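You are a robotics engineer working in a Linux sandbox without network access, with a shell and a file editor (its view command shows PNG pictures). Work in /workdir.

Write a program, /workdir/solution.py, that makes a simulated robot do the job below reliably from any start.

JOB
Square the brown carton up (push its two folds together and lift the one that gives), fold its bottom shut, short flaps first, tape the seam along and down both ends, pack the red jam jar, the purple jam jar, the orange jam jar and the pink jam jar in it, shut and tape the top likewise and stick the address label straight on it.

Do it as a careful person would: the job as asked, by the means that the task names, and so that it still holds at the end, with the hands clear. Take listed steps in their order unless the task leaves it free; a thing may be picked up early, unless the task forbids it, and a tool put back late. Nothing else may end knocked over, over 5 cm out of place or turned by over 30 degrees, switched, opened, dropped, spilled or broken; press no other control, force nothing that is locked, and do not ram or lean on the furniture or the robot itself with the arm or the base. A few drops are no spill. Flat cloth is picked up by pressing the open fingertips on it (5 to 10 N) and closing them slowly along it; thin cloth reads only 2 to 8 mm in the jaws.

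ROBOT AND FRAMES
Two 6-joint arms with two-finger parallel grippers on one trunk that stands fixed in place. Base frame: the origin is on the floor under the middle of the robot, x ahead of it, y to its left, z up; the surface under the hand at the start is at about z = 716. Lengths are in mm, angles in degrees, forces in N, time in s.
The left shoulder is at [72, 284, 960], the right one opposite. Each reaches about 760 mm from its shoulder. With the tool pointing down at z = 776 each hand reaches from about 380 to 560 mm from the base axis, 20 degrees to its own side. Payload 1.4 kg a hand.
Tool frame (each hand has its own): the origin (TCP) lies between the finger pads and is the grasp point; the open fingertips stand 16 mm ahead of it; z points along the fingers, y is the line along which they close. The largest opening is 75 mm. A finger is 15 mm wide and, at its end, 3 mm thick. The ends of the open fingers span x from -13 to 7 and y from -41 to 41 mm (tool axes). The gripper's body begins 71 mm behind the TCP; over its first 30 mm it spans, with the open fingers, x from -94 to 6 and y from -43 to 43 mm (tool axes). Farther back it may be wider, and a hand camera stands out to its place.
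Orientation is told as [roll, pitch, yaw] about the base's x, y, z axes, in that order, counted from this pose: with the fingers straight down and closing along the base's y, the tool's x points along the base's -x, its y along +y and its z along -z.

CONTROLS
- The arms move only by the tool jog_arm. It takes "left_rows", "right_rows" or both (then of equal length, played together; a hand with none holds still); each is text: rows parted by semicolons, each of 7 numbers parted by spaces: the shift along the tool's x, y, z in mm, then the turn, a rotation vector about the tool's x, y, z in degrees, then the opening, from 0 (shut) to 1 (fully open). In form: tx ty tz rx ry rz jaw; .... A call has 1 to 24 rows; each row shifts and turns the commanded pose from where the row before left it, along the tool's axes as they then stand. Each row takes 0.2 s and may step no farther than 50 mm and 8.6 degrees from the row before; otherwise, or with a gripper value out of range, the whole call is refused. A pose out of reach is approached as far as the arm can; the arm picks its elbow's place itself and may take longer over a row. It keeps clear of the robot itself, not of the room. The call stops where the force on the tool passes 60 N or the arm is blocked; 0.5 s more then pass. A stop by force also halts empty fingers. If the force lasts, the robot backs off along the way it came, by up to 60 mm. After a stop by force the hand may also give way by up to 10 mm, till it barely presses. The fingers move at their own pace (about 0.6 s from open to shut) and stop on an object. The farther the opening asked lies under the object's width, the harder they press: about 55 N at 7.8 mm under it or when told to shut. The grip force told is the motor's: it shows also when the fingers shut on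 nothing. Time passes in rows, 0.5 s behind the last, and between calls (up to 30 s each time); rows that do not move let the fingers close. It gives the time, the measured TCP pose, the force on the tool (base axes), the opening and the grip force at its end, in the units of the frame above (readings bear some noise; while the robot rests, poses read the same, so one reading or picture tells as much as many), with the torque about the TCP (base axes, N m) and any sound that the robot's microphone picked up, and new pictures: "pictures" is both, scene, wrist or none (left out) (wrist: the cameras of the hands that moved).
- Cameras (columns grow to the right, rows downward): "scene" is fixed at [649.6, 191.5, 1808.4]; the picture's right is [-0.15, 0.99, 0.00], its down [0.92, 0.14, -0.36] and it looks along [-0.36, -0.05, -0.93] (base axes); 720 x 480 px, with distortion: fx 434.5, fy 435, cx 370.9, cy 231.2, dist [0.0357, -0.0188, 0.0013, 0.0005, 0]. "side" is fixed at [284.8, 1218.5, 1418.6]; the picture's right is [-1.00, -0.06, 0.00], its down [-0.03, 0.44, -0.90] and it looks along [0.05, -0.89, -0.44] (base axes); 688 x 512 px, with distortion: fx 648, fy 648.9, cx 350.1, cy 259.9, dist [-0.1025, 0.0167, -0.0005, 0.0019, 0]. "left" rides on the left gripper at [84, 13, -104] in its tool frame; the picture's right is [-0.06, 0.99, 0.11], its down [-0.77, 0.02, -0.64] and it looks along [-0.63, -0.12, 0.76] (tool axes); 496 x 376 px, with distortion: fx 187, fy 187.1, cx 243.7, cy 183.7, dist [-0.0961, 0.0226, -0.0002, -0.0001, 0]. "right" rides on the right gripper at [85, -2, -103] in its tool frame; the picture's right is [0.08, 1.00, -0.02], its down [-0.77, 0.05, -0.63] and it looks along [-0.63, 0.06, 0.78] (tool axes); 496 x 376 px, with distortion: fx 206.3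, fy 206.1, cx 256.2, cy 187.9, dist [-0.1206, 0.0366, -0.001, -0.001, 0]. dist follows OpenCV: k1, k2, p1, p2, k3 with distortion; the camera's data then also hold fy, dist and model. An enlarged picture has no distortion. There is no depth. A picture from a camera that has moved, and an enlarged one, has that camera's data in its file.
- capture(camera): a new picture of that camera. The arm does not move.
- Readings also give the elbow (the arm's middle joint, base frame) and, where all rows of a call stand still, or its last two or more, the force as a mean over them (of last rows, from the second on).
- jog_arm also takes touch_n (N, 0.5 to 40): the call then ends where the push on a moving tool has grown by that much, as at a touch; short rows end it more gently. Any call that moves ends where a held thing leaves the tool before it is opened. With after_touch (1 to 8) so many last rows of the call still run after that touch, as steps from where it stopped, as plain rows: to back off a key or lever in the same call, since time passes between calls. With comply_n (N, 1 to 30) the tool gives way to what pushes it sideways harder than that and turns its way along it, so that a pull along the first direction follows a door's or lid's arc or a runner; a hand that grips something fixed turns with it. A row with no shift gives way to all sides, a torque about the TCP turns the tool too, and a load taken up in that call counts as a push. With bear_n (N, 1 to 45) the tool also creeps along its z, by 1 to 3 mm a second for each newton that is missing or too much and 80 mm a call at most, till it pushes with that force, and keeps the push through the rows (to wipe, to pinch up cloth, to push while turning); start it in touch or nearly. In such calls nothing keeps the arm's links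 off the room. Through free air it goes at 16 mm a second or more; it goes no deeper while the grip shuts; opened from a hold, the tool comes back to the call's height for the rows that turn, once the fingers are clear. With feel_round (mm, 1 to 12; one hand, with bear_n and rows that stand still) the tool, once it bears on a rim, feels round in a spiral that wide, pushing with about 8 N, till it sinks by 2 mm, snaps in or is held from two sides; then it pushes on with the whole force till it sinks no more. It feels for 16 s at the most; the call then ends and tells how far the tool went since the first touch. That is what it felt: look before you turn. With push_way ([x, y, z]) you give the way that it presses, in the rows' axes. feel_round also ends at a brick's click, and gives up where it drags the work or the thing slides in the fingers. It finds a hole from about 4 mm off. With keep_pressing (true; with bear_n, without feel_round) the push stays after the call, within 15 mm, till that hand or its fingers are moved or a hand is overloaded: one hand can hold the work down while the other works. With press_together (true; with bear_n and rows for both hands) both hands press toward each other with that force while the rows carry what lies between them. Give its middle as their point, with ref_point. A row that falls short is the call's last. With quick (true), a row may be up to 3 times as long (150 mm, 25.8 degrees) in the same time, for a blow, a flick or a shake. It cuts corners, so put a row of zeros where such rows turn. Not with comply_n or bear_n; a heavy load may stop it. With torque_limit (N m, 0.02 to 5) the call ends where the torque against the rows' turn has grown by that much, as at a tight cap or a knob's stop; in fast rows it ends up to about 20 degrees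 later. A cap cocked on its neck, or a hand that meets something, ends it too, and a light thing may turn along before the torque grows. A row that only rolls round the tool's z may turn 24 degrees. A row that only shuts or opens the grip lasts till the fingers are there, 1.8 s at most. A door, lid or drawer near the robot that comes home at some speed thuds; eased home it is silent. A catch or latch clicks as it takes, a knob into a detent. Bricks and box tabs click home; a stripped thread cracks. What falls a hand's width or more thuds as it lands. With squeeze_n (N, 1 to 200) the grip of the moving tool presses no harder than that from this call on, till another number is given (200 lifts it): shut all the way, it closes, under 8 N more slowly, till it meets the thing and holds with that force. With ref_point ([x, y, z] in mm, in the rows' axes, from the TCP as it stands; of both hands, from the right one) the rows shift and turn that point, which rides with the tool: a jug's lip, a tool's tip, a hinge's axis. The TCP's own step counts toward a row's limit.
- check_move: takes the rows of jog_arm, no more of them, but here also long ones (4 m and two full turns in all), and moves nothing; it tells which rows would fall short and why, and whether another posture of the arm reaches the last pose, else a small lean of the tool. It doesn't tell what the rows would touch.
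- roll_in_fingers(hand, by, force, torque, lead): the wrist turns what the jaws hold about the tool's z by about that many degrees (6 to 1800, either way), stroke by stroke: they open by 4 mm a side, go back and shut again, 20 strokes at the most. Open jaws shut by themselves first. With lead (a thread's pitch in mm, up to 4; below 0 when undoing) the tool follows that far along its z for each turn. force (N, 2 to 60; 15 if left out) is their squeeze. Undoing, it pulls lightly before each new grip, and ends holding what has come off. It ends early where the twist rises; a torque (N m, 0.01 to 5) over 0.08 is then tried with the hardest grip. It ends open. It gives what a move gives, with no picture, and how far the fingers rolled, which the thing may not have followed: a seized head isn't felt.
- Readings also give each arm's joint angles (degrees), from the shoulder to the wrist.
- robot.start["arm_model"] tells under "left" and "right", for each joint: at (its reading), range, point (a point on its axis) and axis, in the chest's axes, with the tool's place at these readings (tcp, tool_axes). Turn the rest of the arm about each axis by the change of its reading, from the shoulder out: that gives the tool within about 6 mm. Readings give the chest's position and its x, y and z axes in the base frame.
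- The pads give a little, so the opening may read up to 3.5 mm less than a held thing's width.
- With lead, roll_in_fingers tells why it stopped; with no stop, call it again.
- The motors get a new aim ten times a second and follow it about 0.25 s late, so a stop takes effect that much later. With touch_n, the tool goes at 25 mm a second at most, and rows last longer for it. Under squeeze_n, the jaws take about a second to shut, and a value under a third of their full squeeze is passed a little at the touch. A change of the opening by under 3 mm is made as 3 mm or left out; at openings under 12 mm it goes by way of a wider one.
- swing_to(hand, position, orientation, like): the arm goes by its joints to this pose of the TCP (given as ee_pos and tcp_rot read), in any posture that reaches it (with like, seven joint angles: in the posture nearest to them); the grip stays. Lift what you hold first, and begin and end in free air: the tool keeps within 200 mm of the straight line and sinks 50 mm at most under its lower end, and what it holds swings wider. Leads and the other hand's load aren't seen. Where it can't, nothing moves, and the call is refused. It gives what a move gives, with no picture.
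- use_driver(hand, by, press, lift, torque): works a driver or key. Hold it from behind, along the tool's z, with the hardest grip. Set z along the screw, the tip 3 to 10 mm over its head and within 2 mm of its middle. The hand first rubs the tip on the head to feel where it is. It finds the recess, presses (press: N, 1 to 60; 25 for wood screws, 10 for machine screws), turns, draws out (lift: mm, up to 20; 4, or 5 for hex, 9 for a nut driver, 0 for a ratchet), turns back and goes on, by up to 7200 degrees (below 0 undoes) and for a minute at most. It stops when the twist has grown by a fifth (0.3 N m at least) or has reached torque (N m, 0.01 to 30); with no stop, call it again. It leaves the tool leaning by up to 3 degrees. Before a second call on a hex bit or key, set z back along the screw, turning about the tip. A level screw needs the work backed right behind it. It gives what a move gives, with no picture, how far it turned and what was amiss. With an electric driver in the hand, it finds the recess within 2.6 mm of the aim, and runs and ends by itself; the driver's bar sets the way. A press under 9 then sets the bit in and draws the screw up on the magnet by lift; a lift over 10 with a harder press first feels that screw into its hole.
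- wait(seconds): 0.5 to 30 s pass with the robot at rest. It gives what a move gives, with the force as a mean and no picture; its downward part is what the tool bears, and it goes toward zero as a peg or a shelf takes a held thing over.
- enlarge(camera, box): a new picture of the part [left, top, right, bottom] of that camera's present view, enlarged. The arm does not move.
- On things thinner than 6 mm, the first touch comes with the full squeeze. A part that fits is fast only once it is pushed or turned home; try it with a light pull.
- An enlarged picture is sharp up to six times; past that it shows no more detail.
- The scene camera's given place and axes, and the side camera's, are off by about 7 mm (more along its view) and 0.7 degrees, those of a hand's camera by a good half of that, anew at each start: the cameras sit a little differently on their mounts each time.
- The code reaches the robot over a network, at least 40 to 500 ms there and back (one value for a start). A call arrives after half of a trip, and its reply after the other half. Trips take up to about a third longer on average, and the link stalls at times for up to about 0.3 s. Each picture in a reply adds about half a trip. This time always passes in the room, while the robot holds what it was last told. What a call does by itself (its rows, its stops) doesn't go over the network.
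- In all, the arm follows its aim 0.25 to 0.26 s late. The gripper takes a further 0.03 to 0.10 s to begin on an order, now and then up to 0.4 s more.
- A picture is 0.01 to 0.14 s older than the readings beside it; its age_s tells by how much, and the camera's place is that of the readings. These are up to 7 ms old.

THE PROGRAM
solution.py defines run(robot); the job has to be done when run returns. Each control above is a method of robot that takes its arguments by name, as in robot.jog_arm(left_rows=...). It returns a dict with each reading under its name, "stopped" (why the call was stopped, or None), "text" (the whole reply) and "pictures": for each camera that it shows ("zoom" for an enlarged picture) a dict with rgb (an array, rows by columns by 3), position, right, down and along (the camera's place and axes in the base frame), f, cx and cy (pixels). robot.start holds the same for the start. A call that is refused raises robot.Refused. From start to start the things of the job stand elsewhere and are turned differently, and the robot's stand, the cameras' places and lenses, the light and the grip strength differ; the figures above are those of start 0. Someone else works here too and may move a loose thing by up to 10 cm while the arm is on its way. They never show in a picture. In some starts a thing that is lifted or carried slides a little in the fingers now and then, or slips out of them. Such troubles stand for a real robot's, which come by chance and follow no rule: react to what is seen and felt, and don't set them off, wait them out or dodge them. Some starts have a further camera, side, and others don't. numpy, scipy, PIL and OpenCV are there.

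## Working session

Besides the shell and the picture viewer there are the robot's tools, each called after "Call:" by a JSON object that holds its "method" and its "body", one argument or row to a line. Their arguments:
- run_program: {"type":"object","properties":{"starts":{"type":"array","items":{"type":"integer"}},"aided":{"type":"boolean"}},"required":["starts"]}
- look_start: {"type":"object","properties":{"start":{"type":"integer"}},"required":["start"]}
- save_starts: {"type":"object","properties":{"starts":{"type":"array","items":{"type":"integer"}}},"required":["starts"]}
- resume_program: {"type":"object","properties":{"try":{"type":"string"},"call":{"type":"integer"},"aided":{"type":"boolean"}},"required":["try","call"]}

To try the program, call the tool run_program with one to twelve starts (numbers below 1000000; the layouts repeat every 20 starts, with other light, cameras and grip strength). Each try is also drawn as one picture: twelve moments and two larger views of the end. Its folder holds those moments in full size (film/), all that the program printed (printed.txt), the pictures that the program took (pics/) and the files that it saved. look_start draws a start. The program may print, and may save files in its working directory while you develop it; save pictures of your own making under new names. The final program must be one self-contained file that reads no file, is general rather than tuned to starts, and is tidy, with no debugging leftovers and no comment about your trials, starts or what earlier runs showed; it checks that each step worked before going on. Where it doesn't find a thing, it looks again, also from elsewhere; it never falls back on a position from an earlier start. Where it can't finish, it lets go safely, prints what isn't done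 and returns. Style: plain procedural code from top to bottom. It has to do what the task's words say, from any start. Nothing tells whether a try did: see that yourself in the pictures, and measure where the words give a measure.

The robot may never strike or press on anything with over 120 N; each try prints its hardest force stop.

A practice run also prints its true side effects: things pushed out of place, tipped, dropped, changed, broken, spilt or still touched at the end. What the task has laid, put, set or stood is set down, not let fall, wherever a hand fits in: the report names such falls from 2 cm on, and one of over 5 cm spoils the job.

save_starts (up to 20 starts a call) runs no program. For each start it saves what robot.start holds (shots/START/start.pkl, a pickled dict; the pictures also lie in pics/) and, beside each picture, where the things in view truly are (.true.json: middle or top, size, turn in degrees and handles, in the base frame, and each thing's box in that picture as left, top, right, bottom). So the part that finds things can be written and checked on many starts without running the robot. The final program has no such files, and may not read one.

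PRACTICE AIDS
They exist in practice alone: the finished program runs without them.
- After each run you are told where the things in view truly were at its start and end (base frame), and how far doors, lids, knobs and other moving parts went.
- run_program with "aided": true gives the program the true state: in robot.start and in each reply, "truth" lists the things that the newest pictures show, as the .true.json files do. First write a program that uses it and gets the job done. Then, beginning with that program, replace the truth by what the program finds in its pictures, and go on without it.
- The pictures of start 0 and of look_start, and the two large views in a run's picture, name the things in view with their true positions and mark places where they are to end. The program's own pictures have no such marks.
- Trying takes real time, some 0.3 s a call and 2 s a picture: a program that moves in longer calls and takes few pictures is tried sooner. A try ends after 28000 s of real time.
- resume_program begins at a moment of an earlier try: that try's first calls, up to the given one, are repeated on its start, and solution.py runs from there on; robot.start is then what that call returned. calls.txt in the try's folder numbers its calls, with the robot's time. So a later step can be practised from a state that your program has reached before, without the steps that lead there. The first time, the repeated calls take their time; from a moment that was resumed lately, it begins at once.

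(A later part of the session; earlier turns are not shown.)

Call:
{"method": "run_program", "body": {
  "starts": [210,211,212,213,214,215,216,217,218,219,220,221],
  "aided": false
}}

```text
start 210: the program ran to its end; ended at 1352 s after 589 calls; force stops 0; side effects: none; picture: runs/128_start210/film.png
truly, at the start (base frame, mm): brown carton middle [360.0, 188.0, 722.0], turned -88.0 degrees; jam jar middle [407.0, -265.0, 759.0], turned -36.0 degrees; brown carton inside top [318.0, 187.0, 799.0], turned -88.0 degrees; jam jar middle [459.0, -202.0, 759.0], turned -87.0 degrees; jam jar middle [336.0, -184.0, 759.0], turned -140.0 degrees; jam jar middle [422.0, -131.0, 759.0], turned 127.0 degrees; address label middle [370.0, 560.0, 796.0], turned -51.0 degrees; jar tray middle [410.0, -191.0, 726.0], turned 132.0 degrees; brown carton right bottom flap middle [285.0, 10.0, 725.0], turned to -0.0 degrees (shut 90.0, open 0.0); brown carton back bottom flap middle [280.0, 35.0, 731.0], turned to 0.0 degrees (shut 90.0, open 0.0); brown carton back wall middle [366.0, 39.0, 731.0], turned to 178.0 degrees (shut 90.0, open 0.0); brown carton left bottom flap middle [277.0, 210.0, 729.0], turned to 0.0 degrees (shut 90.0, open 0.0); brown carton front bottom flap middle [274.0, 185.0, 722.0], turned to 0.0 degrees (shut 90.0, open 0.0); brown carton left wall middle [359.0, 214.0, 729.0], turned to 2.0 degrees (shut 90.0, open 0.0); brown carton back top flap middle [452.0, 42.0, 731.0], turned to 0.0 degrees (shut 90.0, open 0.0); brown carton left top flap middle [442.0, 217.0, 729.0], turned to 0.0 degrees (shut 90.0, open 0.0)
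truly, at the end (base frame, mm): brown carton middle [448.0, 21.0, 770.0], turned -141.0 degrees; jam jar middle [414.0, 136.0, 761.0], turned -100.0 degrees; brown carton inside top [400.0, 80.0, 728.0], turned -141.0 degrees; jam jar middle [455.0, 81.0, 761.0], turned 54.0 degrees; jam jar middle [341.0, 81.0, 761.0], turned 169.0 degrees; jam jar middle [385.0, 27.0, 761.0], turned -104.0 degrees; address label middle [383.0, 103.0, 821.0], turned 129.0 degrees; hand towel middle [337.0, -679.0, 881.0], its own corners [[210.0, -920.0, 881.0], [507.0, -886.0, 881.0], [460.0, -446.0, 881.0], [163.0, -480.0, 881.0]], 100% lying open; soap bar drawer middle [361.0, -612.0, 776.0], slid to 0.0 (shut 0.0, open 270.0); label feeder middle [390.0, 577.0, 758.0], turned -51.0 degrees
truly, parts that move: brown carton right bottom flap turns from 90 (shut) to 0 (open) degrees: -0 at the start, -0.5 to 97.2 on the way, 89.7 at the end; brown carton back bottom flap turns from 90 (shut) to 0 (open) degrees: 0 at the start, -79.5 to 90.3 on the way, 90 at the end; brown carton back wall turns from 90 (shut) to 0 (open) degrees: 178 at the start, 45 to 178 on the way, 90.6 at the end; brown carton left bottom flap turns from 90 (shut) to 0 (open) degrees: 0 at the start, -2.7 to 96.9 on the way, 89.7 at the end; brown carton front bottom flap turns from 90 (shut) to 0 (open) degrees: 0 at the start, -0.4 to 90.7 on the way, 90 at the end; brown carton left wall turns from 90 (shut) to 0 (open) degrees: 2 at the start, 2 to 106.1 on the way, 89.4 at the end; brown carton back top flap turns from 90 (shut) to 0 (open) degrees: 0 at the start, 0 to 90.3 on the way, 90.1 at the end; brown carton left top flap turns from 90 (shut) to 0 (open) degrees: 0 at the start, -0.6 to 98.1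 on the way, 89.7 at the end
The carton is packed, taped and labelled.

start 211: the program ran to its end; ended at 1380 s after 600 calls; force stops 0; side effects: none; picture: runs/128_start211/film.png
truly, at the start (base frame, mm): brown carton middle [348.0, 9.0, 730.0], turned -93.0 degrees; jam jar middle [367.0, -402.0, 765.0], turned 61.0 degrees; brown carton inside top [306.0, 11.0, 807.0], turned -93.0 degrees; jam jar middle [301.0, -464.0, 765.0], turned 128.0 degrees; jam jar middle [327.0, -524.0, 765.0], turned -150.0 degrees; jam jar middle [400.0, -490.0, 765.0], turned -28.0 degrees; address label middle [375.0, 349.0, 803.0], turned -93.0 degrees; label feeder middle [401.0, 348.0, 766.0], turned -93.0 degrees; red tape gun middle [370.0, 208.0, 757.0], turned -20.0 degrees; jar tray middle [350.0, -479.0, 734.0], turned -149.0 degrees; brown carton right bottom flap middle [256.0, -162.0, 732.0], turned to -0.0 degrees (shut 90.0, open 0.0); brown carton back wall middle [340.0, -141.0, 739.0], turned to 178.0 degrees (shut 90.0, open 0.0); brown carton back bottom flap middle [253.0, -136.0, 739.0], turned to 0.0 degrees (shut 90.0, open 0.0); brown carton back top flap middle [426.0, -146.0, 739.0], turned to 0.0 degrees (shut 90.0, open 0.0); brown carton left bottom flap middle [267.0, 38.0, 736.0], turned to 0.0 degrees (shut 90.0, open 0.0); brown carton left wall middle [349.0, 34.0, 736.0], turned to 2.0 degrees (shut 90.0, open 0.0)
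truly, at the end (base frame, mm): brown carton middle [445.0, -114.0, 778.0], turned -136.0 degrees; jam jar middle [403.0, 1.0, 767.0], turned 14.0 degrees; jam jar middle [452.0, -50.0, 767.0], turned -51.0 degrees; jam jar middle [336.0, -61.0, 767.0], turned 164.0 degrees; jam jar middle [388.0, -114.0, 767.0], turned 107.0 degrees; address label middle [370.0, -33.0, 829.0], turned 133.0 degrees; hand towel middle [155.0, -862.0, 889.0], its own corners [[0.0, -1087.0, 889.0], [299.0, -1088.0, 889.0], [304.0, -645.0, 889.0], [5.0, -644.0, 889.0]], 100% lying open; soap bar drawer middle [186.0, -799.0, 784.0], slid to 0.0 (shut 0.0, open 270.0); jar tray middle [350.0, -479.0, 734.0], turned -149.0 degrees
truly, parts that move: brown carton right bottom flap turns from 90 (shut) to 0 (open) degrees: -0 at the start, -1.2 to 98.7 on the way, 89.7 at the end; brown carton back wall turns from 90 (shut) to 0 (open) degrees: 178 at the start, 45 to 178 on the way, 88 at the end; brown carton back bottom flap turns from 90 (shut) to 0 (open) degrees: 0 at the start, -71.3 to 90.3 on the way, 90 at the end; brown carton back top flap turns from 90 (shut) to 0 (open) degrees: 0 at the start, -1.3 to 90.3 on the way, 90 at the end; brown carton left bottom flap turns from 90 (shut) to 0 (open) degrees: 0 at the start, -3.5 to 98.5 on the way, 89.7 at the end; brown carton left wall turns from 90 (shut) to 0 (open) degrees: 2 at the start, 2 to 135 on the way, 92 at the end; soap bar drawer slides from 0 (shut) to 270 (open) mm: 0 at the start, 0 to 0 on the way, 0 at the end; brown carton left top flap turns from 90 (shut) to 0 (open) degrees: 0 at the start, -1.6 to 100.4 on the way, 89.7 at the end
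The carton is packed, taped and labelled.

start 212: the program ran to its end; ended at 1301 s after 579 calls; force stops 0; side effects: none; picture: runs/128_start212/film.png
truly, at the start (base frame, mm): brown carton middle [437.0, -86.0, 714.0], turned -87.0 degrees; jam jar middle [433.0, -513.0, 749.0], turned -130.0 degrees; brown carton inside top [395.0, -88.0, 791.0], turned -87.0 degrees; jam jar middle [431.0, -449.0, 749.0], turned 111.0 degrees; jam jar middle [372.0, -431.0, 749.0], turned -137.0 degrees; jam jar middle [351.0, -510.0, 749.0], turned 84.0 degrees; address label middle [445.0, 341.0, 787.0], turned -98.0 degrees; label feeder middle [471.0, 337.0, 750.0], turned -98.0 degrees; red tape gun middle [473.0, 167.0, 741.0], turned -3.0 degrees; hand towel middle [260.0, -885.0, 873.0], its own corners [[100.0, -1107.0, 873.0], [399.0, -1114.0, 873.0], [413.0, -671.0, 873.0], [114.0, -664.0, 873.0]], 100% lying open; jar tray middle [390.0, -479.0, 718.0], turned -93.0 degrees; soap bar drawer middle [292.0, -822.0, 768.0], slid to 0.0 (shut 0.0, open 270.0)
truly, at the end (base frame, mm): brown carton middle [455.0, -111.0, 762.0], turned -151.0 degrees; jam jar middle [441.0, 6.0, 751.0], turned -131.0 degrees; brown carton inside top [417.0, -44.0, 720.0], turned -151.0 degrees; jam jar middle [475.0, -51.0, 751.0], turned -129.0 degrees; jam jar middle [362.0, -37.0, 751.0], turned 139.0 degrees; jam jar middle [397.0, -98.0, 751.0], turned -157.0 degrees; address label middle [400.0, -18.0, 813.0], turned 119.0 degrees; hand towel middle [260.0, -885.0, 873.0], its own corners [[100.0, -1107.0, 873.0], [399.0, -1114.0, 873.0], [413.0, -671.0, 873.0], [114.0, -664.0, 873.0]], 100% lying open; soap bar drawer middle [292.0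, -822.0, 768.0], slid to 0.0 (shut 0.0, open 270.0)
truly, parts that move: soap bar drawer slides from 0 (shut) to 270 (open) mm: 0 at the start, 0 to 0 on the way, 0 at the end; brown carton back bottom flap turns from 90 (shut) to 0 (open) degrees: 0 at the start, -77.2 to 90.3 on the way, 90 at the end; brown carton back wall turns from 90 (shut) to 0 (open) degrees: 178 at the start, 45 to 178 on the way, 88.7 at the end; brown carton back top flap turns from 90 (shut) to 0 (open) degrees: 0 at the start, 0 to 90.3 on the way, 90 at the end; brown carton left bottom flap turns from 90 (shut) to 0 (open) degrees: 0 at the start, -2.9 to 98.2 on the way, 89.7 at the end; brown carton front bottom flap turns from 90 (shut) to 0 (open) degrees: 0 at the start, -0.7 to 90.3 on the way, 90 at the end; brown carton left wall turns from 90 (shut) to 0 (open) degrees: 2 at the start, 2 to 135 on the way, 91.3 at the end; brown carton left top flap turns from 90 (shut) to 0 (open) degrees: 0 at the start, -1.5 to 99.5 on the way, 89.7 at the end
The carton is packed, taped and labelled.

start 213: the program ran to its end; ended at 1197 s after 580 calls; force stops 0; side effects: none; picture: runs/128_start213/film.png
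truly, at the start (base frame, mm): jam jar middle [455.0, -335.0, 751.0], turned 73.0 degrees; brown carton inside top [295.0, 97.0, 790.0], turned -99.0 degrees; jam jar middle [413.0, -236.0, 751.0], turned 63.0 degrees; jam jar middle [391.0, -371.0, 751.0], turned 72.0 degrees; jam jar middle [347.0, -274.0, 751.0], turned -46.0 degrees; address label middle [362.0, 433.0, 787.0], turned -83.0 degrees; brown carton left wall middle [341.0, 115.0, 720.0], turned to 2.0 degrees (shut 90.0, open 0.0); brown carton left bottom flap middle [259.0, 129.0, 720.0], turned to 0.0 degrees (shut 90.0, open 0.0); brown carton front bottom flap middle [252.0, 104.0, 714.0], turned to 0.0 degrees (shut 90.0, open 0.0); brown carton left top flap middle [422.0, 102.0, 720.0], turned to 0.0 degrees (shut 90.0, open 0.0); brown carton back top flap middle [398.0, -71.0, 723.0], turned to 0.0 degrees (shut 90.0, open 0.0); brown carton front top flap middle [422.0, 77.0, 714.0], turned to 0.0 degrees (shut 90.0, open 0.0); brown carton back wall middle [313.0, -57.0, 723.0], turned to 178.0 degrees (shut 90.0, open 0.0); brown carton back bottom flap middle [228.0, -44.0, 723.0], turned to 0.0 degrees (shut 90.0, open 0.0); jar tray middle [402.0, -309.0, 718.0], turned 113.0 degrees; brown carton right bottom flap middle [227.0, -69.0, 716.0], turned to -0.0 degrees (shut 90.0, open 0.0)
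truly, at the end (base frame, mm): brown carton middle [446.0, -25.0, 762.0], turned -140.0 degrees; jam jar middle [409.0, 88.0, 753.0], turned 23.0 degrees; brown carton inside top [396.0, 34.0, 720.0], turned -140.0 degrees; jam jar middle [455.0, 36.0, 753.0], turned -168.0 degrees; jam jar middle [339.0, 34.0, 753.0], turned 22.0 degrees; jam jar middle [384.0, -22.0, 753.0], turned 84.0 degrees; address label middle [380.0, 57.0, 814.0], turned 129.0 degrees; hand towel middle [179.0, -790.0, 873.0], its own corners [[31.0, -1019.0, 873.0], [330.0, -1011.0, 873.0], [322.0, -569.0, 873.0], [23.0, -577.0, 873.0]], 100% lying open; soap bar drawer middle [209.0, -726.0, 767.0], slid to 0.0 (shut 0.0, open 270.0)
truly, parts that move: brown carton left wall turns from 90 (shut) to 0 (open) degrees: 2 at the start, 2 to 135 on the way, 90.2 at the end; brown carton left bottom flap turns from 90 (shut) to 0 (open) degrees: 0 at the start, -2.6 to 99.7 on the way, 89.7 at the end; brown carton front bottom flap turns from 90 (shut) to 0 (open) degrees: 0 at the start, -0.7 to 90.3 on the way, 90 at the end; brown carton left top flap turns from 90 (shut) to 0 (open) degrees: 0 at the start, -4.3 to 97.7 on the way, 89.7 at the end; brown carton back top flap turns from 90 (shut) to 0 (open) degrees: 0 at the start, -1.7 to 90.3 on the way, 90 at the end; brown carton front top flap turns from 90 (shut) to 0 (open) degrees: 0 at the start, -8 to 90.7 on the way, 88.5 at the end; brown carton back wall turns from 90 (shut) to 0 (open) degrees: 178 at the start, 45 to 178 on the way, 89.8 at the end; brown carton back bottom flap turns from 90 (shut) to 0 (open) degrees: 0 at the start, -80 to 90.3 on the way, 90 at the end
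Could not turn the carton over: the carton has slipped from the fingers.
The carton is packed, taped and labelled.

start 214: the program ran to its end; ended at 1178 s after 565 calls; force stops 0; side effects: none; picture: runs/128_start214/film.png
truly, at the start (base frame, mm): brown carton middle [450.0, 0.0, 717.0], turned -75.0 degrees; jam jar middle [528.0, -445.0, 753.0], turned 168.0 degrees; brown carton inside top [409.0, -10.0, 794.0], turned -75.0 degrees; jam jar middle [460.0, -366.0, 753.0], turned -82.0 degrees; jam jar middle [366.0, -404.0, 753.0], turned -10.0 degrees; jam jar middle [414.0, -466.0, 753.0], turned -165.0 degrees; address label middle [540.0, 400.0, 790.0], turned -119.0 degrees; label feeder middle [563.0, 387.0, 753.0], turned -119.0 degrees; jar tray middle [447.0, -422.0, 721.0], turned -161.0 degrees; red tape gun middle [476.0, 210.0, 744.0], turned 16.0 degrees; brown carton back bottom flap middle [404.0, -167.0, 726.0], turned to 0.0 degrees (shut 90.0, open 0.0); brown carton back wall middle [488.0, -145.0, 726.0], turned to 178.0 degrees (shut 90.0, open 0.0); brown carton back top flap middle [571.0, -123.0, 726.0], turned to 0.0 degrees (shut 90.0, open 0.0); brown carton front bottom flap middle [366.0, -22.0, 717.0], turned to 0.0 degrees (shut 90.0, open 0.0); brown carton left bottom flap middle [364.0, 4.0, 723.0], turned to 0.0 degrees (shut 90.0, open 0.0)
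truly, at the end (base frame, mm): brown carton middle [488.0, -85.0, 765.0], turned -148.0 degrees; jam jar middle [467.0, 28.0, 755.0], turned 48.0 degrees; brown carton inside top [447.0, -20.0, 723.0], turned -148.0 degrees; jam jar middle [502.0, -26.0, 755.0], turned 41.0 degrees; jam jar middle [391.0, -17.0, 755.0], turned -44.0 degrees; jam jar middle [429.0, -77.0, 755.0], turned -43.0 degrees; address label middle [433.0, 3.0, 817.0], turned 121.0 degrees; hand towel middle [360.0, -872.0, 876.0], its own corners [[221.0, -1107.0, 876.0], [519.0, -1088.0, 876.0], [495.0, -646.0, 876.0], [196.0, -665.0, 876.0]], 100% lying open; soap bar drawer middle [387.0, -807.0, 771.0], slid to 0.0 (shut 0.0, open 270.0)
truly, parts that move: brown carton back bottom flap turns from 90 (shut) to 0 (open) degrees: 0 at the start, -79.3 to 90.3 on the way, 90 at the end; brown carton back wall turns from 90 (shut) to 0 (open) degrees: 178 at the start, 45 to 178 on the way, 90.3 at the end; brown carton back top flap turns from 90 (shut) to 0 (open) degrees: 0 at the start, -0.2 to 90.3 on the way, 90.1 at the end; brown carton front bottom flap turns from 90 (shut) to 0 (open) degrees: 0 at the start, -0.8 to 90.3 on the way, 90 at the end; brown carton left bottom flap turns from 90 (shut) to 0 (open) degrees: 0 at the start, -2.9 to 98.5 on the way, 89.7 at the end; soap bar drawer slides from 0 (shut) to 270 (open) mm: 0 at the start, 0 to 0 on the way, 0 at the end; brown carton left wall turns from 90 (shut) to 0 (open) degrees: 2 at the start, 2 to 135 on the way, 89.7 at the end; brown carton front top flap turns from 90 (shut) to 0 (open) degrees: 0 at the start, -1.5 to 90.3 on the way, 88.9 at the end
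The carton is packed, taped and labelled.

start 215: the simulator could not run this start; take another

start 216: the program ran to its end; ended at 1107 s after 578 calls; force stops 0; side effects: none; picture: runs/128_start216/film.png
truly, at the start (base frame, mm): brown carton middle [426.0, -1.0, 713.0], turned -97.0 degrees; jam jar middle [434.0, -439.0, 752.0], turned -117.0 degrees; brown carton inside top [384.0, 5.0, 790.0], turned -97.0 degrees; jam jar middle [483.0, -496.0, 752.0], turned -125.0 degrees; jam jar middle [472.0, -367.0, 752.0], turned -178.0 degrees; jam jar middle [518.0, -426.0, 752.0], turned -24.0 degrees; address label middle [551.0, 404.0, 786.0], turned -108.0 degrees; brown carton left bottom flap middle [347.0, 35.0, 719.0], turned to 0.0 degrees (shut 90.0, open 0.0); brown carton front bottom flap middle [340.0, 10.0, 713.0], turned to 0.0 degrees (shut 90.0, open 0.0); brown carton left wall middle [429.0, 24.0, 719.0], turned to 2.0 degrees (shut 90.0, open 0.0); brown carton back bottom flap middle [321.0, -138.0, 722.0], turned to 0.0 degrees (shut 90.0, open 0.0); hand towel middle [345.0, -856.0, 872.0], its own corners [[203.0, -1089.0, 872.0], [502.0, -1073.0, 872.0], [482.0, -631.0, 872.0], [184.0, -647.0, 872.0]], 100% lying open; soap bar drawer middle [373.0, -791.0, 767.0], slid to 0.0 (shut 0.0, open 270.0); brown carton right bottom flap middle [322.0, -164.0, 715.0], turned to -0.0 degrees (shut 90.0, open 0.0); brown carton back wall middle [407.0, -150.0, 722.0], turned to 178.0 degrees (shut 90.0, open 0.0); brown carton left top flap middle [511.0, 13.0, 719.0], turned to 0.0 degrees (shut 90.0, open 0.0)
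truly, at the end (base frame, mm): brown carton middle [484.0, -92.0, 761.0], turned -142.0 degrees; jam jar middle [450.0, 24.0, 754.0], turned -122.0 degrees; brown carton inside top [437.0, -31.0, 719.0], turned -142.0 degrees; jam jar middle [493.0, -32.0, 754.0], turned -32.0 degrees; jam jar middle [378.0, -31.0, 754.0], turned 155.0 degrees; jam jar middle [423.0, -87.0, 754.0], turned 104.0 degrees; address label middle [416.0, -12.0, 811.0], turned 128.0 degrees; hand towel middle [345.0, -856.0, 872.0], its own corners [[203.0, -1089.0, 872.0], [502.0, -1073.0, 872.0], [482.0, -631.0, 872.0], [184.0, -647.0, 872.0]], 100% lying open; soap bar drawer middle [373.0, -791.0, 767.0], slid to 0.0 (shut 0.0, open 270.0)
truly, parts that move: brown carton left bottom flap turns from 90 (shut) to 0 (open) degrees: 0 at the start, -2.7 to 100.4 on the way, 89.7 at the end; brown carton front bottom flap turns from 90 (shut) to 0 (open) degrees: 0 at the start, -0.4 to 90.9 on the way, 90 at the end; brown carton left wall turns from 90 (shut) to 0 (open) degrees: 2 at the start, 2 to 135 on the way, 90.3 at the end; brown carton back bottom flap turns from 90 (shut) to 0 (open) degrees: 0 at the start, -66.9 to 90.3 on the way, 90 at the end; soap bar drawer slides from 0 (shut) to 270 (open) mm: 0 at the start, 0 to 0 on the way, 0 at the end; brown carton right bottom flap turns from 90 (shut) to 0 (open) degrees: -0 at the start, -0 to 101.4 on the way, 89.7 at the end; brown carton back wall turns from 90 (shut) to 0 (open) degrees: 178 at the start, 45 to 178 on the way, 89.7 at the end; brown carton left top flap turns from 90 (shut) to 0 (open) degrees: 0 at the start, -2.5 to 99.2 on the way, 89.9 at the end
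Could not turn the carton over: the carton has slipped from the fingers.
The carton is packed, taped and labelled.

start 217: the program ran to its end; ended at 1192 s after 573 calls; force stops 0; side effects: none; picture: runs/128_start217/film.png
truly, at the start (base frame, mm): brown carton middle [413.0, -35.0, 726.0], turned -88.0 degrees; jam jar middle [502.0, -402.0, 765.0], turned 76.0 degrees; brown carton inside top [371.0, -36.0, 803.0], turned -88.0 degrees; jam jar middle [464.0, -479.0, 765.0], turned 95.0 degrees; jam jar middle [534.0, -497.0, 765.0], turned -80.0 degrees; jam jar middle [436.0, -386.0, 765.0], turned 14.0 degrees; address label middle [367.0, 360.0, 799.0], turned -115.0 degrees; label feeder middle [390.0, 349.0, 762.0], turned -115.0 degrees; red tape gun middle [424.0, 184.0, 753.0], turned 2.0 degrees; hand towel middle [302.0, -889.0, 885.0], its own corners [[166.0, -1126.0, 885.0], [464.0, -1102.0, 885.0], [433.0, -661.0, 885.0], [135.0, -684.0, 885.0]], 100% lying open; soap bar drawer middle [328.0, -824.0, 780.0], slid to 0.0 (shut 0.0, open 270.0); jar tray middle [482.0, -443.0, 730.0], turned -171.0 degrees; brown carton left bottom flap middle [330.0, -13.0, 732.0], turned to 0.0 degrees (shut 90.0, open 0.0)
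truly, at the end (base frame, mm): brown carton middle [456.0, -109.0, 774.0], turned -152.0 degrees; jam jar middle [444.0, 11.0, 767.0], turned 14.0 degrees; brown carton inside top [420.0, -41.0, 732.0], turned -152.0 degrees; jam jar middle [476.0, -49.0, 767.0], turned -147.0 degrees; jam jar middle [362.0, -31.0, 767.0], turned 134.0 degrees; jam jar middle [396.0, -93.0, 767.0], turned 131.0 degrees; address label middle [405.0, -15.0, 825.0], turned 118.0 degrees; hand towel middle [302.0, -889.0, 885.0], its own corners [[166.0, -1126.0, 885.0], [464.0, -1102.0, 885.0], [433.0, -661.0, 885.0], [135.0, -684.0, 885.0]], 100% lying open; soap bar drawer middle [328.0, -824.0, 780.0], slid to 0.0 (shut 0.0, open 270.0)
truly, parts that move: soap bar drawer slides from 0 (shut) to 270 (open) mm: 0 at the start, 0 to 0 on the way, 0 at the end; brown carton left bottom flap turns from 90 (shut) to 0 (open) degrees: 0 at the start, -2.9 to 101 on the way, 89.7 at the end; brown carton right bottom flap turns from 90 (shut) to 0 (open) degrees: -0 at the start, -0 to 99.2 on the way, 89.7 at the end; brown carton back bottom flap turns from 90 (shut) to 0 (open) degrees: 0 at the start, -81 to 90.3 on the way, 90 at the end; brown carton right wall turns from 90 (shut) to 0 (open) degrees: 2 at the start, 2 to 135 on the way, 90.5 at the end; brown carton back wall turns from 90 (shut) to 0 (open) degrees: 178 at the start, 45 to 178 on the way, 89.5 at the end; brown carton right top flap turns from 90 (shut) to 0 (open) degrees: -0 at the start, -3.6 to 98.1 on the way, 89.7 at the end; brown carton back top flap turns from 90 (shut) to 0 (open) degrees: 0 at the start, -0.4 to 90.3 on the way, 90.1 at the end
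The carton is packed, taped and labelled.

start 218: the program ran to its end; ended at 1216 s after 607 calls; force stops 0; side effects: none; picture: runs/128_start218/film.png
truly, at the start (base frame, mm): brown carton middle [428.0, 98.0, 715.0], turned -111.0 degrees; jam jar middle [416.0, -338.0, 752.0], turned -123.0 degrees; brown carton inside top [389.0, 114.0, 792.0], turned -111.0 degrees; jam jar middle [388.0, -271.0, 752.0], turned -77.0 degrees; jam jar middle [461.0, -255.0, 752.0], turned -79.0 degrees; jam jar middle [513.0, -317.0, 752.0], turned -17.0 degrees; address label middle [495.0, 429.0, 789.0], turned -59.0 degrees; hand towel middle [301.0, -788.0, 874.0], its own corners [[158.0, -1021.0, 874.0], [457.0, -1006.0, 874.0], [439.0, -564.0, 874.0], [140.0, -578.0, 874.0]], 100% lying open; soap bar drawer middle [329.0, -723.0, 769.0], slid to 0.0 (shut 0.0, open 270.0); brown carton front bottom flap middle [347.0, 130.0, 715.0], turned to 0.0 degrees (shut 90.0, open 0.0); brown carton left bottom flap middle [360.0, 152.0, 722.0], turned to 0.0 degrees (shut 90.0, open 0.0); brown carton back bottom flap middle [293.0, -10.0, 724.0], turned to 0.0 degrees (shut 90.0, open 0.0); brown carton left wall middle [437.0, 122.0, 722.0], turned to 2.0 degrees (shut 90.0, open 0.0); brown carton back wall middle [374.0, -41.0, 724.0], turned to 178.0 degrees (shut 90.0, open 0.0); brown carton right bottom flap middle [288.0, -35.0, 718.0], turned to -0.0 degrees (shut 90.0, open 0.0); brown carton right wall middle [364.0, -65.0, 718.0], turned to 2.0 degrees (shut 90.0, open 0.0)
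truly, at the end (base frame, mm): brown carton middle [377.0, 24.0, 763.0], turned 30.0 degrees; jam jar middle [444.0, 2.0, 754.0], turned -159.0 degrees; brown carton inside top [415.0, -43.0, 721.0], turned 30.0 degrees; jam jar middle [485.0, -56.0, 754.0], turned 44.0 degrees; jam jar middle [361.0, -32.0, 754.0], turned -114.0 degrees; jam jar middle [397.0, -99.0, 754.0], turned 105.0 degrees; address label middle [403.0, -12.0, 814.0], turned -59.0 degrees; hand towel middle [301.0, -788.0, 874.0], its own corners [[158.0, -1021.0, 874.0], [457.0, -1006.0, 874.0], [439.0, -564.0, 874.0], [140.0, -578.0, 874.0]], 100% lying open; soap bar drawer middle [329.0, -723.0, 769.0], slid to 0.0 (shut 0.0, open 270.0)
truly, parts that move: soap bar drawer slides from 0 (shut) to 270 (open) mm: 0 at the start, 0 to 0 on the way, 0 at the end; brown carton front bottom flap turns from 90 (shut) to 0 (open) degrees: 0 at the start, -0.1 to 90.3 on the way, 90 at the end; brown carton left bottom flap turns from 90 (shut) to 0 (open) degrees: 0 at the start, 0 to 104.5 on the way, 89.7 at the end; brown carton back bottom flap turns from 90 (shut) to 0 (open) degrees: 0 at the start, -72.7 to 90.3 on the way, 90 at the end; brown carton left wall turns from 90 (shut) to 0 (open) degrees: 2 at the start, 2 to 92.5 on the way, 88.4 at the end; brown carton back wall turns from 90 (shut) to 0 (open) degrees: 178 at the start, 45 to 178 on the way, 91.6 at the end; brown carton right bottom flap turns from 90 (shut) to 0 (open) degrees: -0 at the start, -2.5 to 102.9 on the way, 89.7 at the end; brown carton right wall turns from 90 (shut) to 0 (open) degrees: 2 at the start, 2 to 135 on the way, 88.4 at the end
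Could not turn the carton over: the carton has slipped from the fingers.
The carton is packed, taped and labelled.

start 219: the program ran to its end; ended at 2122 s after 1027 calls; force stops 0; side effects: none; picture: runs/128_start219/film.png
truly, at the start (base frame, mm): brown carton middle [441.0, 152.0, 726.0], turned -85.0 degrees; jam jar middle [397.0, -208.0, 762.0], turned -114.0 degrees; brown carton inside top [399.0, 149.0, 803.0], turned -85.0 degrees; jam jar middle [423.0, -276.0, 762.0], turned 78.0 degrees; jam jar middle [462.0, -184.0, 762.0], turned -109.0 degrees; jam jar middle [492.0, -284.0, 762.0], turned -29.0 degrees; address label middle [448.0, 555.0, 800.0], turned -91.0 degrees; brown carton left bottom flap middle [357.0, 171.0, 733.0], turned to 0.0 degrees (shut 90.0, open 0.0); brown carton front bottom flap middle [355.0, 145.0, 726.0], turned to 0.0 degrees (shut 90.0, open 0.0); brown carton left wall middle [439.0, 177.0, 733.0], turned to 2.0 degrees (shut 90.0, open 0.0); brown carton left top flap middle [522.0, 184.0, 733.0], turned to 0.0 degrees (shut 90.0, open 0.0); brown carton front top flap middle [527.0, 159.0, 726.0], turned to 0.0 degrees (shut 90.0, open 0.0); brown carton back bottom flap middle [367.0, -4.0, 735.0], turned to 0.0 degrees (shut 90.0, open 0.0); brown carton back wall middle [453.0, 3.0, 735.0], turned to 178.0 degrees (shut 90.0, open 0.0); red tape gun middle [482.0, 372.0, 753.0], turned -6.0 degrees; hand towel middle [390.0, -713.0, 885.0], its own corners [[259.0, -953.0, 885.0], [556.0, -923.0, 885.0], [516.0, -483.0, 885.0], [219.0, -512.0, 885.0]], 100% lying open
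truly, at the end (base frame, mm): brown carton middle [490.0, -38.0, 774.0], turned -142.0 degrees; jam jar middle [458.0, 84.0, 764.0], turned 134.0 degrees; brown carton inside top [443.0, 22.0, 732.0], turned -142.0 degrees; jam jar middle [501.0, 24.0, 764.0], turned -154.0 degrees; jam jar middle [386.0, 27.0, 764.0], turned -161.0 degrees; jam jar middle [429.0, -30.0, 764.0], turned 98.0 degrees; address label middle [416.0, 43.0, 825.0], turned 128.0 degrees; hand towel middle [390.0, -713.0, 885.0], its own corners [[259.0, -953.0, 885.0], [556.0, -923.0, 885.0], [516.0, -483.0, 885.0], [219.0, -512.0, 885.0]], 100% lying open; soap bar drawer middle [415.0, -647.0, 780.0], slid to 0.0 (shut 0.0, open 270.0); label feeder middle [474.0, 554.0, 762.0], turned -91.0 degrees
truly, parts that move: brown carton left bottom flap turns from 90 (shut) to 0 (open) degrees: 0 at the start, -2.3 to 102.5 on the way, 89.7 at the end; brown carton front bottom flap turns from 90 (shut) to 0 (open) degrees: 0 at the start, -0.2 to 90.3 on the way, 90 at the end; brown carton left wall turns from 90 (shut) to 0 (open) degrees: 2 at the start, 2 to 102.6 on the way, 90.1 at the end; brown carton left top flap turns from 90 (shut) to 0 (open) degrees: 0 at the start, 0 to 98.8 on the way, 89.7 at the end; brown carton front top flap turns from 90 (shut) to 0 (open) degrees: 0 at the start, -2.8 to 90.3 on the way, 89 at the end; brown carton back bottom flap turns from 90 (shut) to 0 (open) degrees: 0 at the start, -61.8 to 90.3 on the way, 90 at the end; brown carton back wall turns from 90 (shut) to 0 (open) degrees: 178 at the start, 45 to 178 on the way, 89.9 at the end; soap bar drawer slides from 0 (shut) to 270 (open) mm: 0 at the start, 0 to 0 on the way, 0 at the end
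Could not square the carton up: row 1 (row 1: the arm would meet the robot's body; short by 26.0 mm and 3.0 degrees).
Could not square the carton up: row 1 (row 1: the arm would meet the robot's body; short by 23.0 mm and 5.0 degrees).
Could not square the carton up: no free way for the arm.
Could not stand the carton up: the thing does not stay in its place.
Could not shut and tape the bottom: the tape gun was not found.
Could not shut and tape the bottom: the tape gun was not found.
Could not shut and tape the bottom: the tape gun was not found.
Could not pack the red jam jar: the hand is held back.
The carton is packed, taped and labelled.

start 220: the program ran to its end; ended at 1205 s after 608 calls; force stops 0; side effects: none; picture: runs/128_start220/film.png
truly, at the start (base frame, mm): brown carton middle [369.0, 43.0, 718.0], turned -121.0 degrees; jam jar middle [200.0, -473.0, 756.0], turned 165.0 degrees; brown carton inside top [333.0, 65.0, 794.0], turned -121.0 degrees; jam jar middle [276.0, -470.0, 756.0], turned 31.0 degrees; jam jar middle [204.0, -359.0, 756.0], turned -46.0 degrees; jam jar middle [298.0, -369.0, 756.0], turned 140.0 degrees; address label middle [305.0, 418.0, 791.0], turned -88.0 degrees; label feeder middle [331.0, 419.0, 753.0], turned -88.0 degrees; red tape gun middle [330.0, 262.0, 745.0], turned -4.0 degrees; jar tray middle [259.0, -417.0, 721.0], turned 173.0 degrees; brown carton right top flap middle [350.0, -149.0, 720.0], turned to -0.0 degrees (shut 90.0, open 0.0); brown carton back top flap middle [366.0, -129.0, 727.0], turned to 0.0 degrees (shut 90.0, open 0.0); brown carton right wall middle [279.0, -107.0, 720.0], turned to 2.0 degrees (shut 90.0, open 0.0); brown carton back wall middle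 [292.0, -85.0, 727.0], turned to 178.0 degrees (shut 90.0, open 0.0); brown carton left bottom flap middle [311.0, 107.0, 724.0], turned to 0.0 degrees (shut 90.0, open 0.0); brown carton front bottom flap middle [295.0, 88.0, 718.0], turned to 0.0 degrees (shut 90.0, open 0.0)
truly, at the end (base frame, mm): brown carton middle [456.0, -51.0, 766.0], turned -144.0 degrees; jam jar middle [424.0, 64.0, 759.0], turned 111.0 degrees; brown carton inside top [411.0, 11.0, 724.0], turned -144.0 degrees; jam jar middle [466.0, 12.0, 759.0], turned 159.0 degrees; jam jar middle [357.0, 14.0, 759.0], turned -96.0 degrees; jam jar middle [391.0, -42.0, 759.0], turned -58.0 degrees; address label middle [393.0, 36.0, 816.0], turned 126.0 degrees; hand towel middle [186.0, -833.0, 877.0], its own corners [[44.0, -1067.0, 877.0], [343.0, -1050.0, 877.0], [322.0, -608.0, 877.0], [24.0, -625.0, 877.0]], 100% lying open; soap bar drawer middle [213.0, -768.0, 771.0], slid to 0.0 (shut 0.0, open 270.0); label feeder middle [331.0, 419.0, 753.0], turned -88.0 degrees; jar tray middle [259.0, -417.0, 721.0], turned 173.0 degrees
truly, parts that move: brown carton right top flap turns from 90 (shut) to 0 (open) degrees: -0 at the start, -3.7 to 96.7 on the way, 89.9 at the end; brown carton back top flap turns from 90 (shut) to 0 (open) degrees: 0 at the start, -0.4 to 90.3 on the way, 90.2 at the end; brown carton right wall turns from 90 (shut) to 0 (open) degrees: 2 at the start, 2 to 106.5 on the way, 89.6 at the end; brown carton back wall turns from 90 (shut) to 0 (open) degrees: 178 at the start, 45 to 178 on the way, 90.4 at the end; brown carton left bottom flap turns from 90 (shut) to 0 (open) degrees: 0 at the start, -3.1 to 100.1 on the way, 89.7 at the end; brown carton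 front bottom flap turns from 90 (shut) to 0 (open) degrees: 0 at the start, -0.5 to 90.3 on the way, 90 at the end; soap bar drawer slides from 0 (shut) to 270 (open) mm: 0 at the start, 0 to 0 on the way, 0 at the end; brown carton right bottom flap turns from 90 (shut) to 0 (open) degrees: -0 at the start, -0.1 to 99.8 on the way, 89.7 at the end
Could not turn the carton over: the carton has slipped from the fingers.
The carton is packed, taped and labelled.

start 221: the program ran to its end; ended at 1082 s after 568 calls; force stops 0; side effects: none; picture: runs/128_start221/film.png
truly, at the start (base frame, mm): brown carton middle [471.0, -79.0, 725.0], turned -97.0 degrees; jam jar middle [461.0, -507.0, 761.0], turned -11.0 degrees; brown carton inside top [430.0, -74.0, 802.0], turned -97.0 degrees; jam jar middle [385.0, -395.0, 761.0], turned -39.0 degrees; jam jar middle [359.0, -484.0, 761.0], turned 137.0 degrees; jam jar middle [467.0, -445.0, 761.0], turned 53.0 degrees; address label middle [544.0, 339.0, 799.0], turned -69.0 degrees; jar tray middle [420.0, -449.0, 730.0], turned -25.0 degrees; brown carton right bottom flap middle [369.0, -243.0, 728.0], turned to -0.0 degrees (shut 90.0, open 0.0); brown carton back bottom flap middle [368.0, -218.0, 734.0], turned to 0.0 degrees (shut 90.0, open 0.0); brown carton back wall middle [454.0, -228.0, 734.0], turned to 178.0 degrees (shut 90.0, open 0.0); label feeder middle [568.0, 348.0, 761.0], turned -69.0 degrees; red tape gun middle [478.0, 178.0, 753.0], turned -3.0 degrees; brown carton back top flap middle [539.0, -238.0, 734.0], turned to 0.0 degrees (shut 90.0, open 0.0); brown carton front bottom flap middle [386.0, -69.0, 725.0], turned to 0.0 degrees (shut 90.0, open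 0.0); brown carton left bottom flap middle [392.0, -44.0, 732.0], turned to 0.0 degrees (shut 90.0, open 0.0)
truly, at the end (base frame, mm): brown carton middle [462.0, -111.0, 773.0], turned -148.0 degrees; jam jar middle [446.0, 7.0, 763.0], turned 1.0 degrees; brown carton inside top [421.0, -46.0, 731.0], turned -148.0 degrees; jam jar middle [482.0, -52.0, 763.0], turned 83.0 degrees; jam jar middle [366.0, -38.0, 763.0], turned 78.0 degrees; jam jar middle [403.0, -98.0, 763.0], turned 175.0 degrees; address label middle [407.0, -20.0, 824.0], turned -57.0 degrees; hand towel middle [260.0, -883.0, 884.0], its own corners [[99.0, -1104.0, 884.0], [398.0, -1112.0, 884.0], [414.0, -670.0, 884.0], [116.0, -662.0, 884.0]], 100% lying open; soap bar drawer middle [293.0, -821.0, 779.0], slid to 0.0 (shut 0.0, open 270.0)
truly, parts that move: brown carton right bottom flap turns from 90 (shut) to 0 (open) degrees: -0 at the start, -0.1 to 101.7 on the way, 89.7 at the end; brown carton back bottom flap turns from 90 (shut) to 0 (open) degrees: 0 at the start, -68.6 to 90.3 on the way, 90 at the end; brown carton back wall turns from 90 (shut) to 0 (open) degrees: 178 at the start, 45 to 178 on the way, 89.3 at the end; brown carton back top flap turns from 90 (shut) to 0 (open) degrees: 0 at the start, -1.4 to 90.3 on the way, 90.2 at the end; brown carton front bottom flap turns from 90 (shut) to 0 (open) degrees: 0 at the start, -0.1 to 90.3 on the way, 90 at the end; brown carton left bottom flap turns from 90 (shut) to 0 (open) degrees: 0 at the start, -3 to 100.6 on the way, 89.7 at the end; soap bar drawer slides from 0 (shut) to 270 (open) mm: 0 at the start, 0 to 0 on the way, 0 at the end; brown carton left wall turns from 90 (shut) to 0 (open) degrees: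 2 at the start, 2 to 135 on the way, 90.7 at the end
Could not turn the carton over: the carton has slipped from the fingers.
The carton is packed, taped and labelled.
```

```bash
cd /workdir && cat dev/ver2.py && python3 dev/ver2.py 128 210 211 212 213 214 216 && cp out/a.png out/a1.png && python3 dev/ver2.py 128 217 218 219 220 221 && cp out/a.png out/a2.png; cmp solution.py out/c25a/solution.py && echo same
```

```text
# usage: ver2.py RUN starts... : bottom taped (scene,left,right), jars, top taped (scene, right), end -> out/a.png
import sys,glob,json,re,numpy as np
from PIL import Image,ImageDraw
run=sys.argv[1]; rows=[]; w=200
for s in sys.argv[2:]:
    d='/workdir/runs/%s_start%s/'%(run,s); P=[f for f in sorted(glob.glob(d+'pics/*.png'),key=lambda f:int(f.split('/')[-1].split('_')[0])) if '/000_' not in f]
    seq='';F=[];t0=0
    for l in open(d+'calls.txt'):
        m=re.match(r'(\d+) ([\d.]+) s (\w+)',l)
        if not m: continue
        t=float(m[2]); c=m[3]; f=None; ch='.'
        if c in('capture','enlarge') and P: f=P.pop(0); ch=f.split('_')[-1][0]
        if c=='wait': ch='3' if 2.9<t-t0<5 else '6' if 5.9<t-t0<9 else '.'
        seq+=ch;F.append(f);t0=t
    tri=[m.start() for m in re.finditer('zlr',seq)]; a=seq.rfind('3'); b=seq.find('6',a); e=seq.rfind('6')
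    try:
        bot=[i for i in tri if i<a][-2]; jar=[i for i in tri if i>seq.rfind('s',0,b)][0]; top=[i for i in tri if i>e][-1]; end=seq.rfind('sz')+1
    except IndexError: print(s,'incomplete'); continue
    def crop(i,z,half=135,h=850):
        J=json.load(open(F[z][:-3]+'json')); W,H=Image.open(F[z]).size
        r=np.array(J['along'])+np.array(J['right'])*(W/2-J['cx'])/J['f']+np.array(J['down'])*(H/2-J['cy'])/J['f']; p=np.array(J['position']); p=p+r*(h-p[2])/r[2]+(0,0,25)
        J=json.load(open(F[i][:-3]+'json')); q=p-J['position']; dep=q@J['along']; x=J['cx']+J['f']*(q@J['right'])/dep; y=J['cy']+J['f']*(q@J['down'])/dep; k=J['f']*half/dep
        im=Image.open(F[i]).convert('RGB').crop((int(x-k),int(y-k),int(x+k),int(y+k))).resize((w,w),Image.LANCZOS); ImageDraw.Draw(im).text((3,3),s+' '+F[i].split('/')[-1][:5],fill=(255,255,0)); return im
    rows.append([crop(bot,bot,150,840),crop(bot+1,bot,150,840),crop(bot+2,bot,150,840),crop(jar,jar,150,790),crop(top,top,150,770),crop(top+1,top,150,770),crop(top+2,top,150,770),crop(end,end,150,770)])
M=Image.new('RGB',(w*8,w*len(rows)))
for j,r in enumerate(rows):
    for k,i in enumerate(r): M.paste(i,(k*w,j*w))
M.save('/workdir/out/a.png')
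same
```

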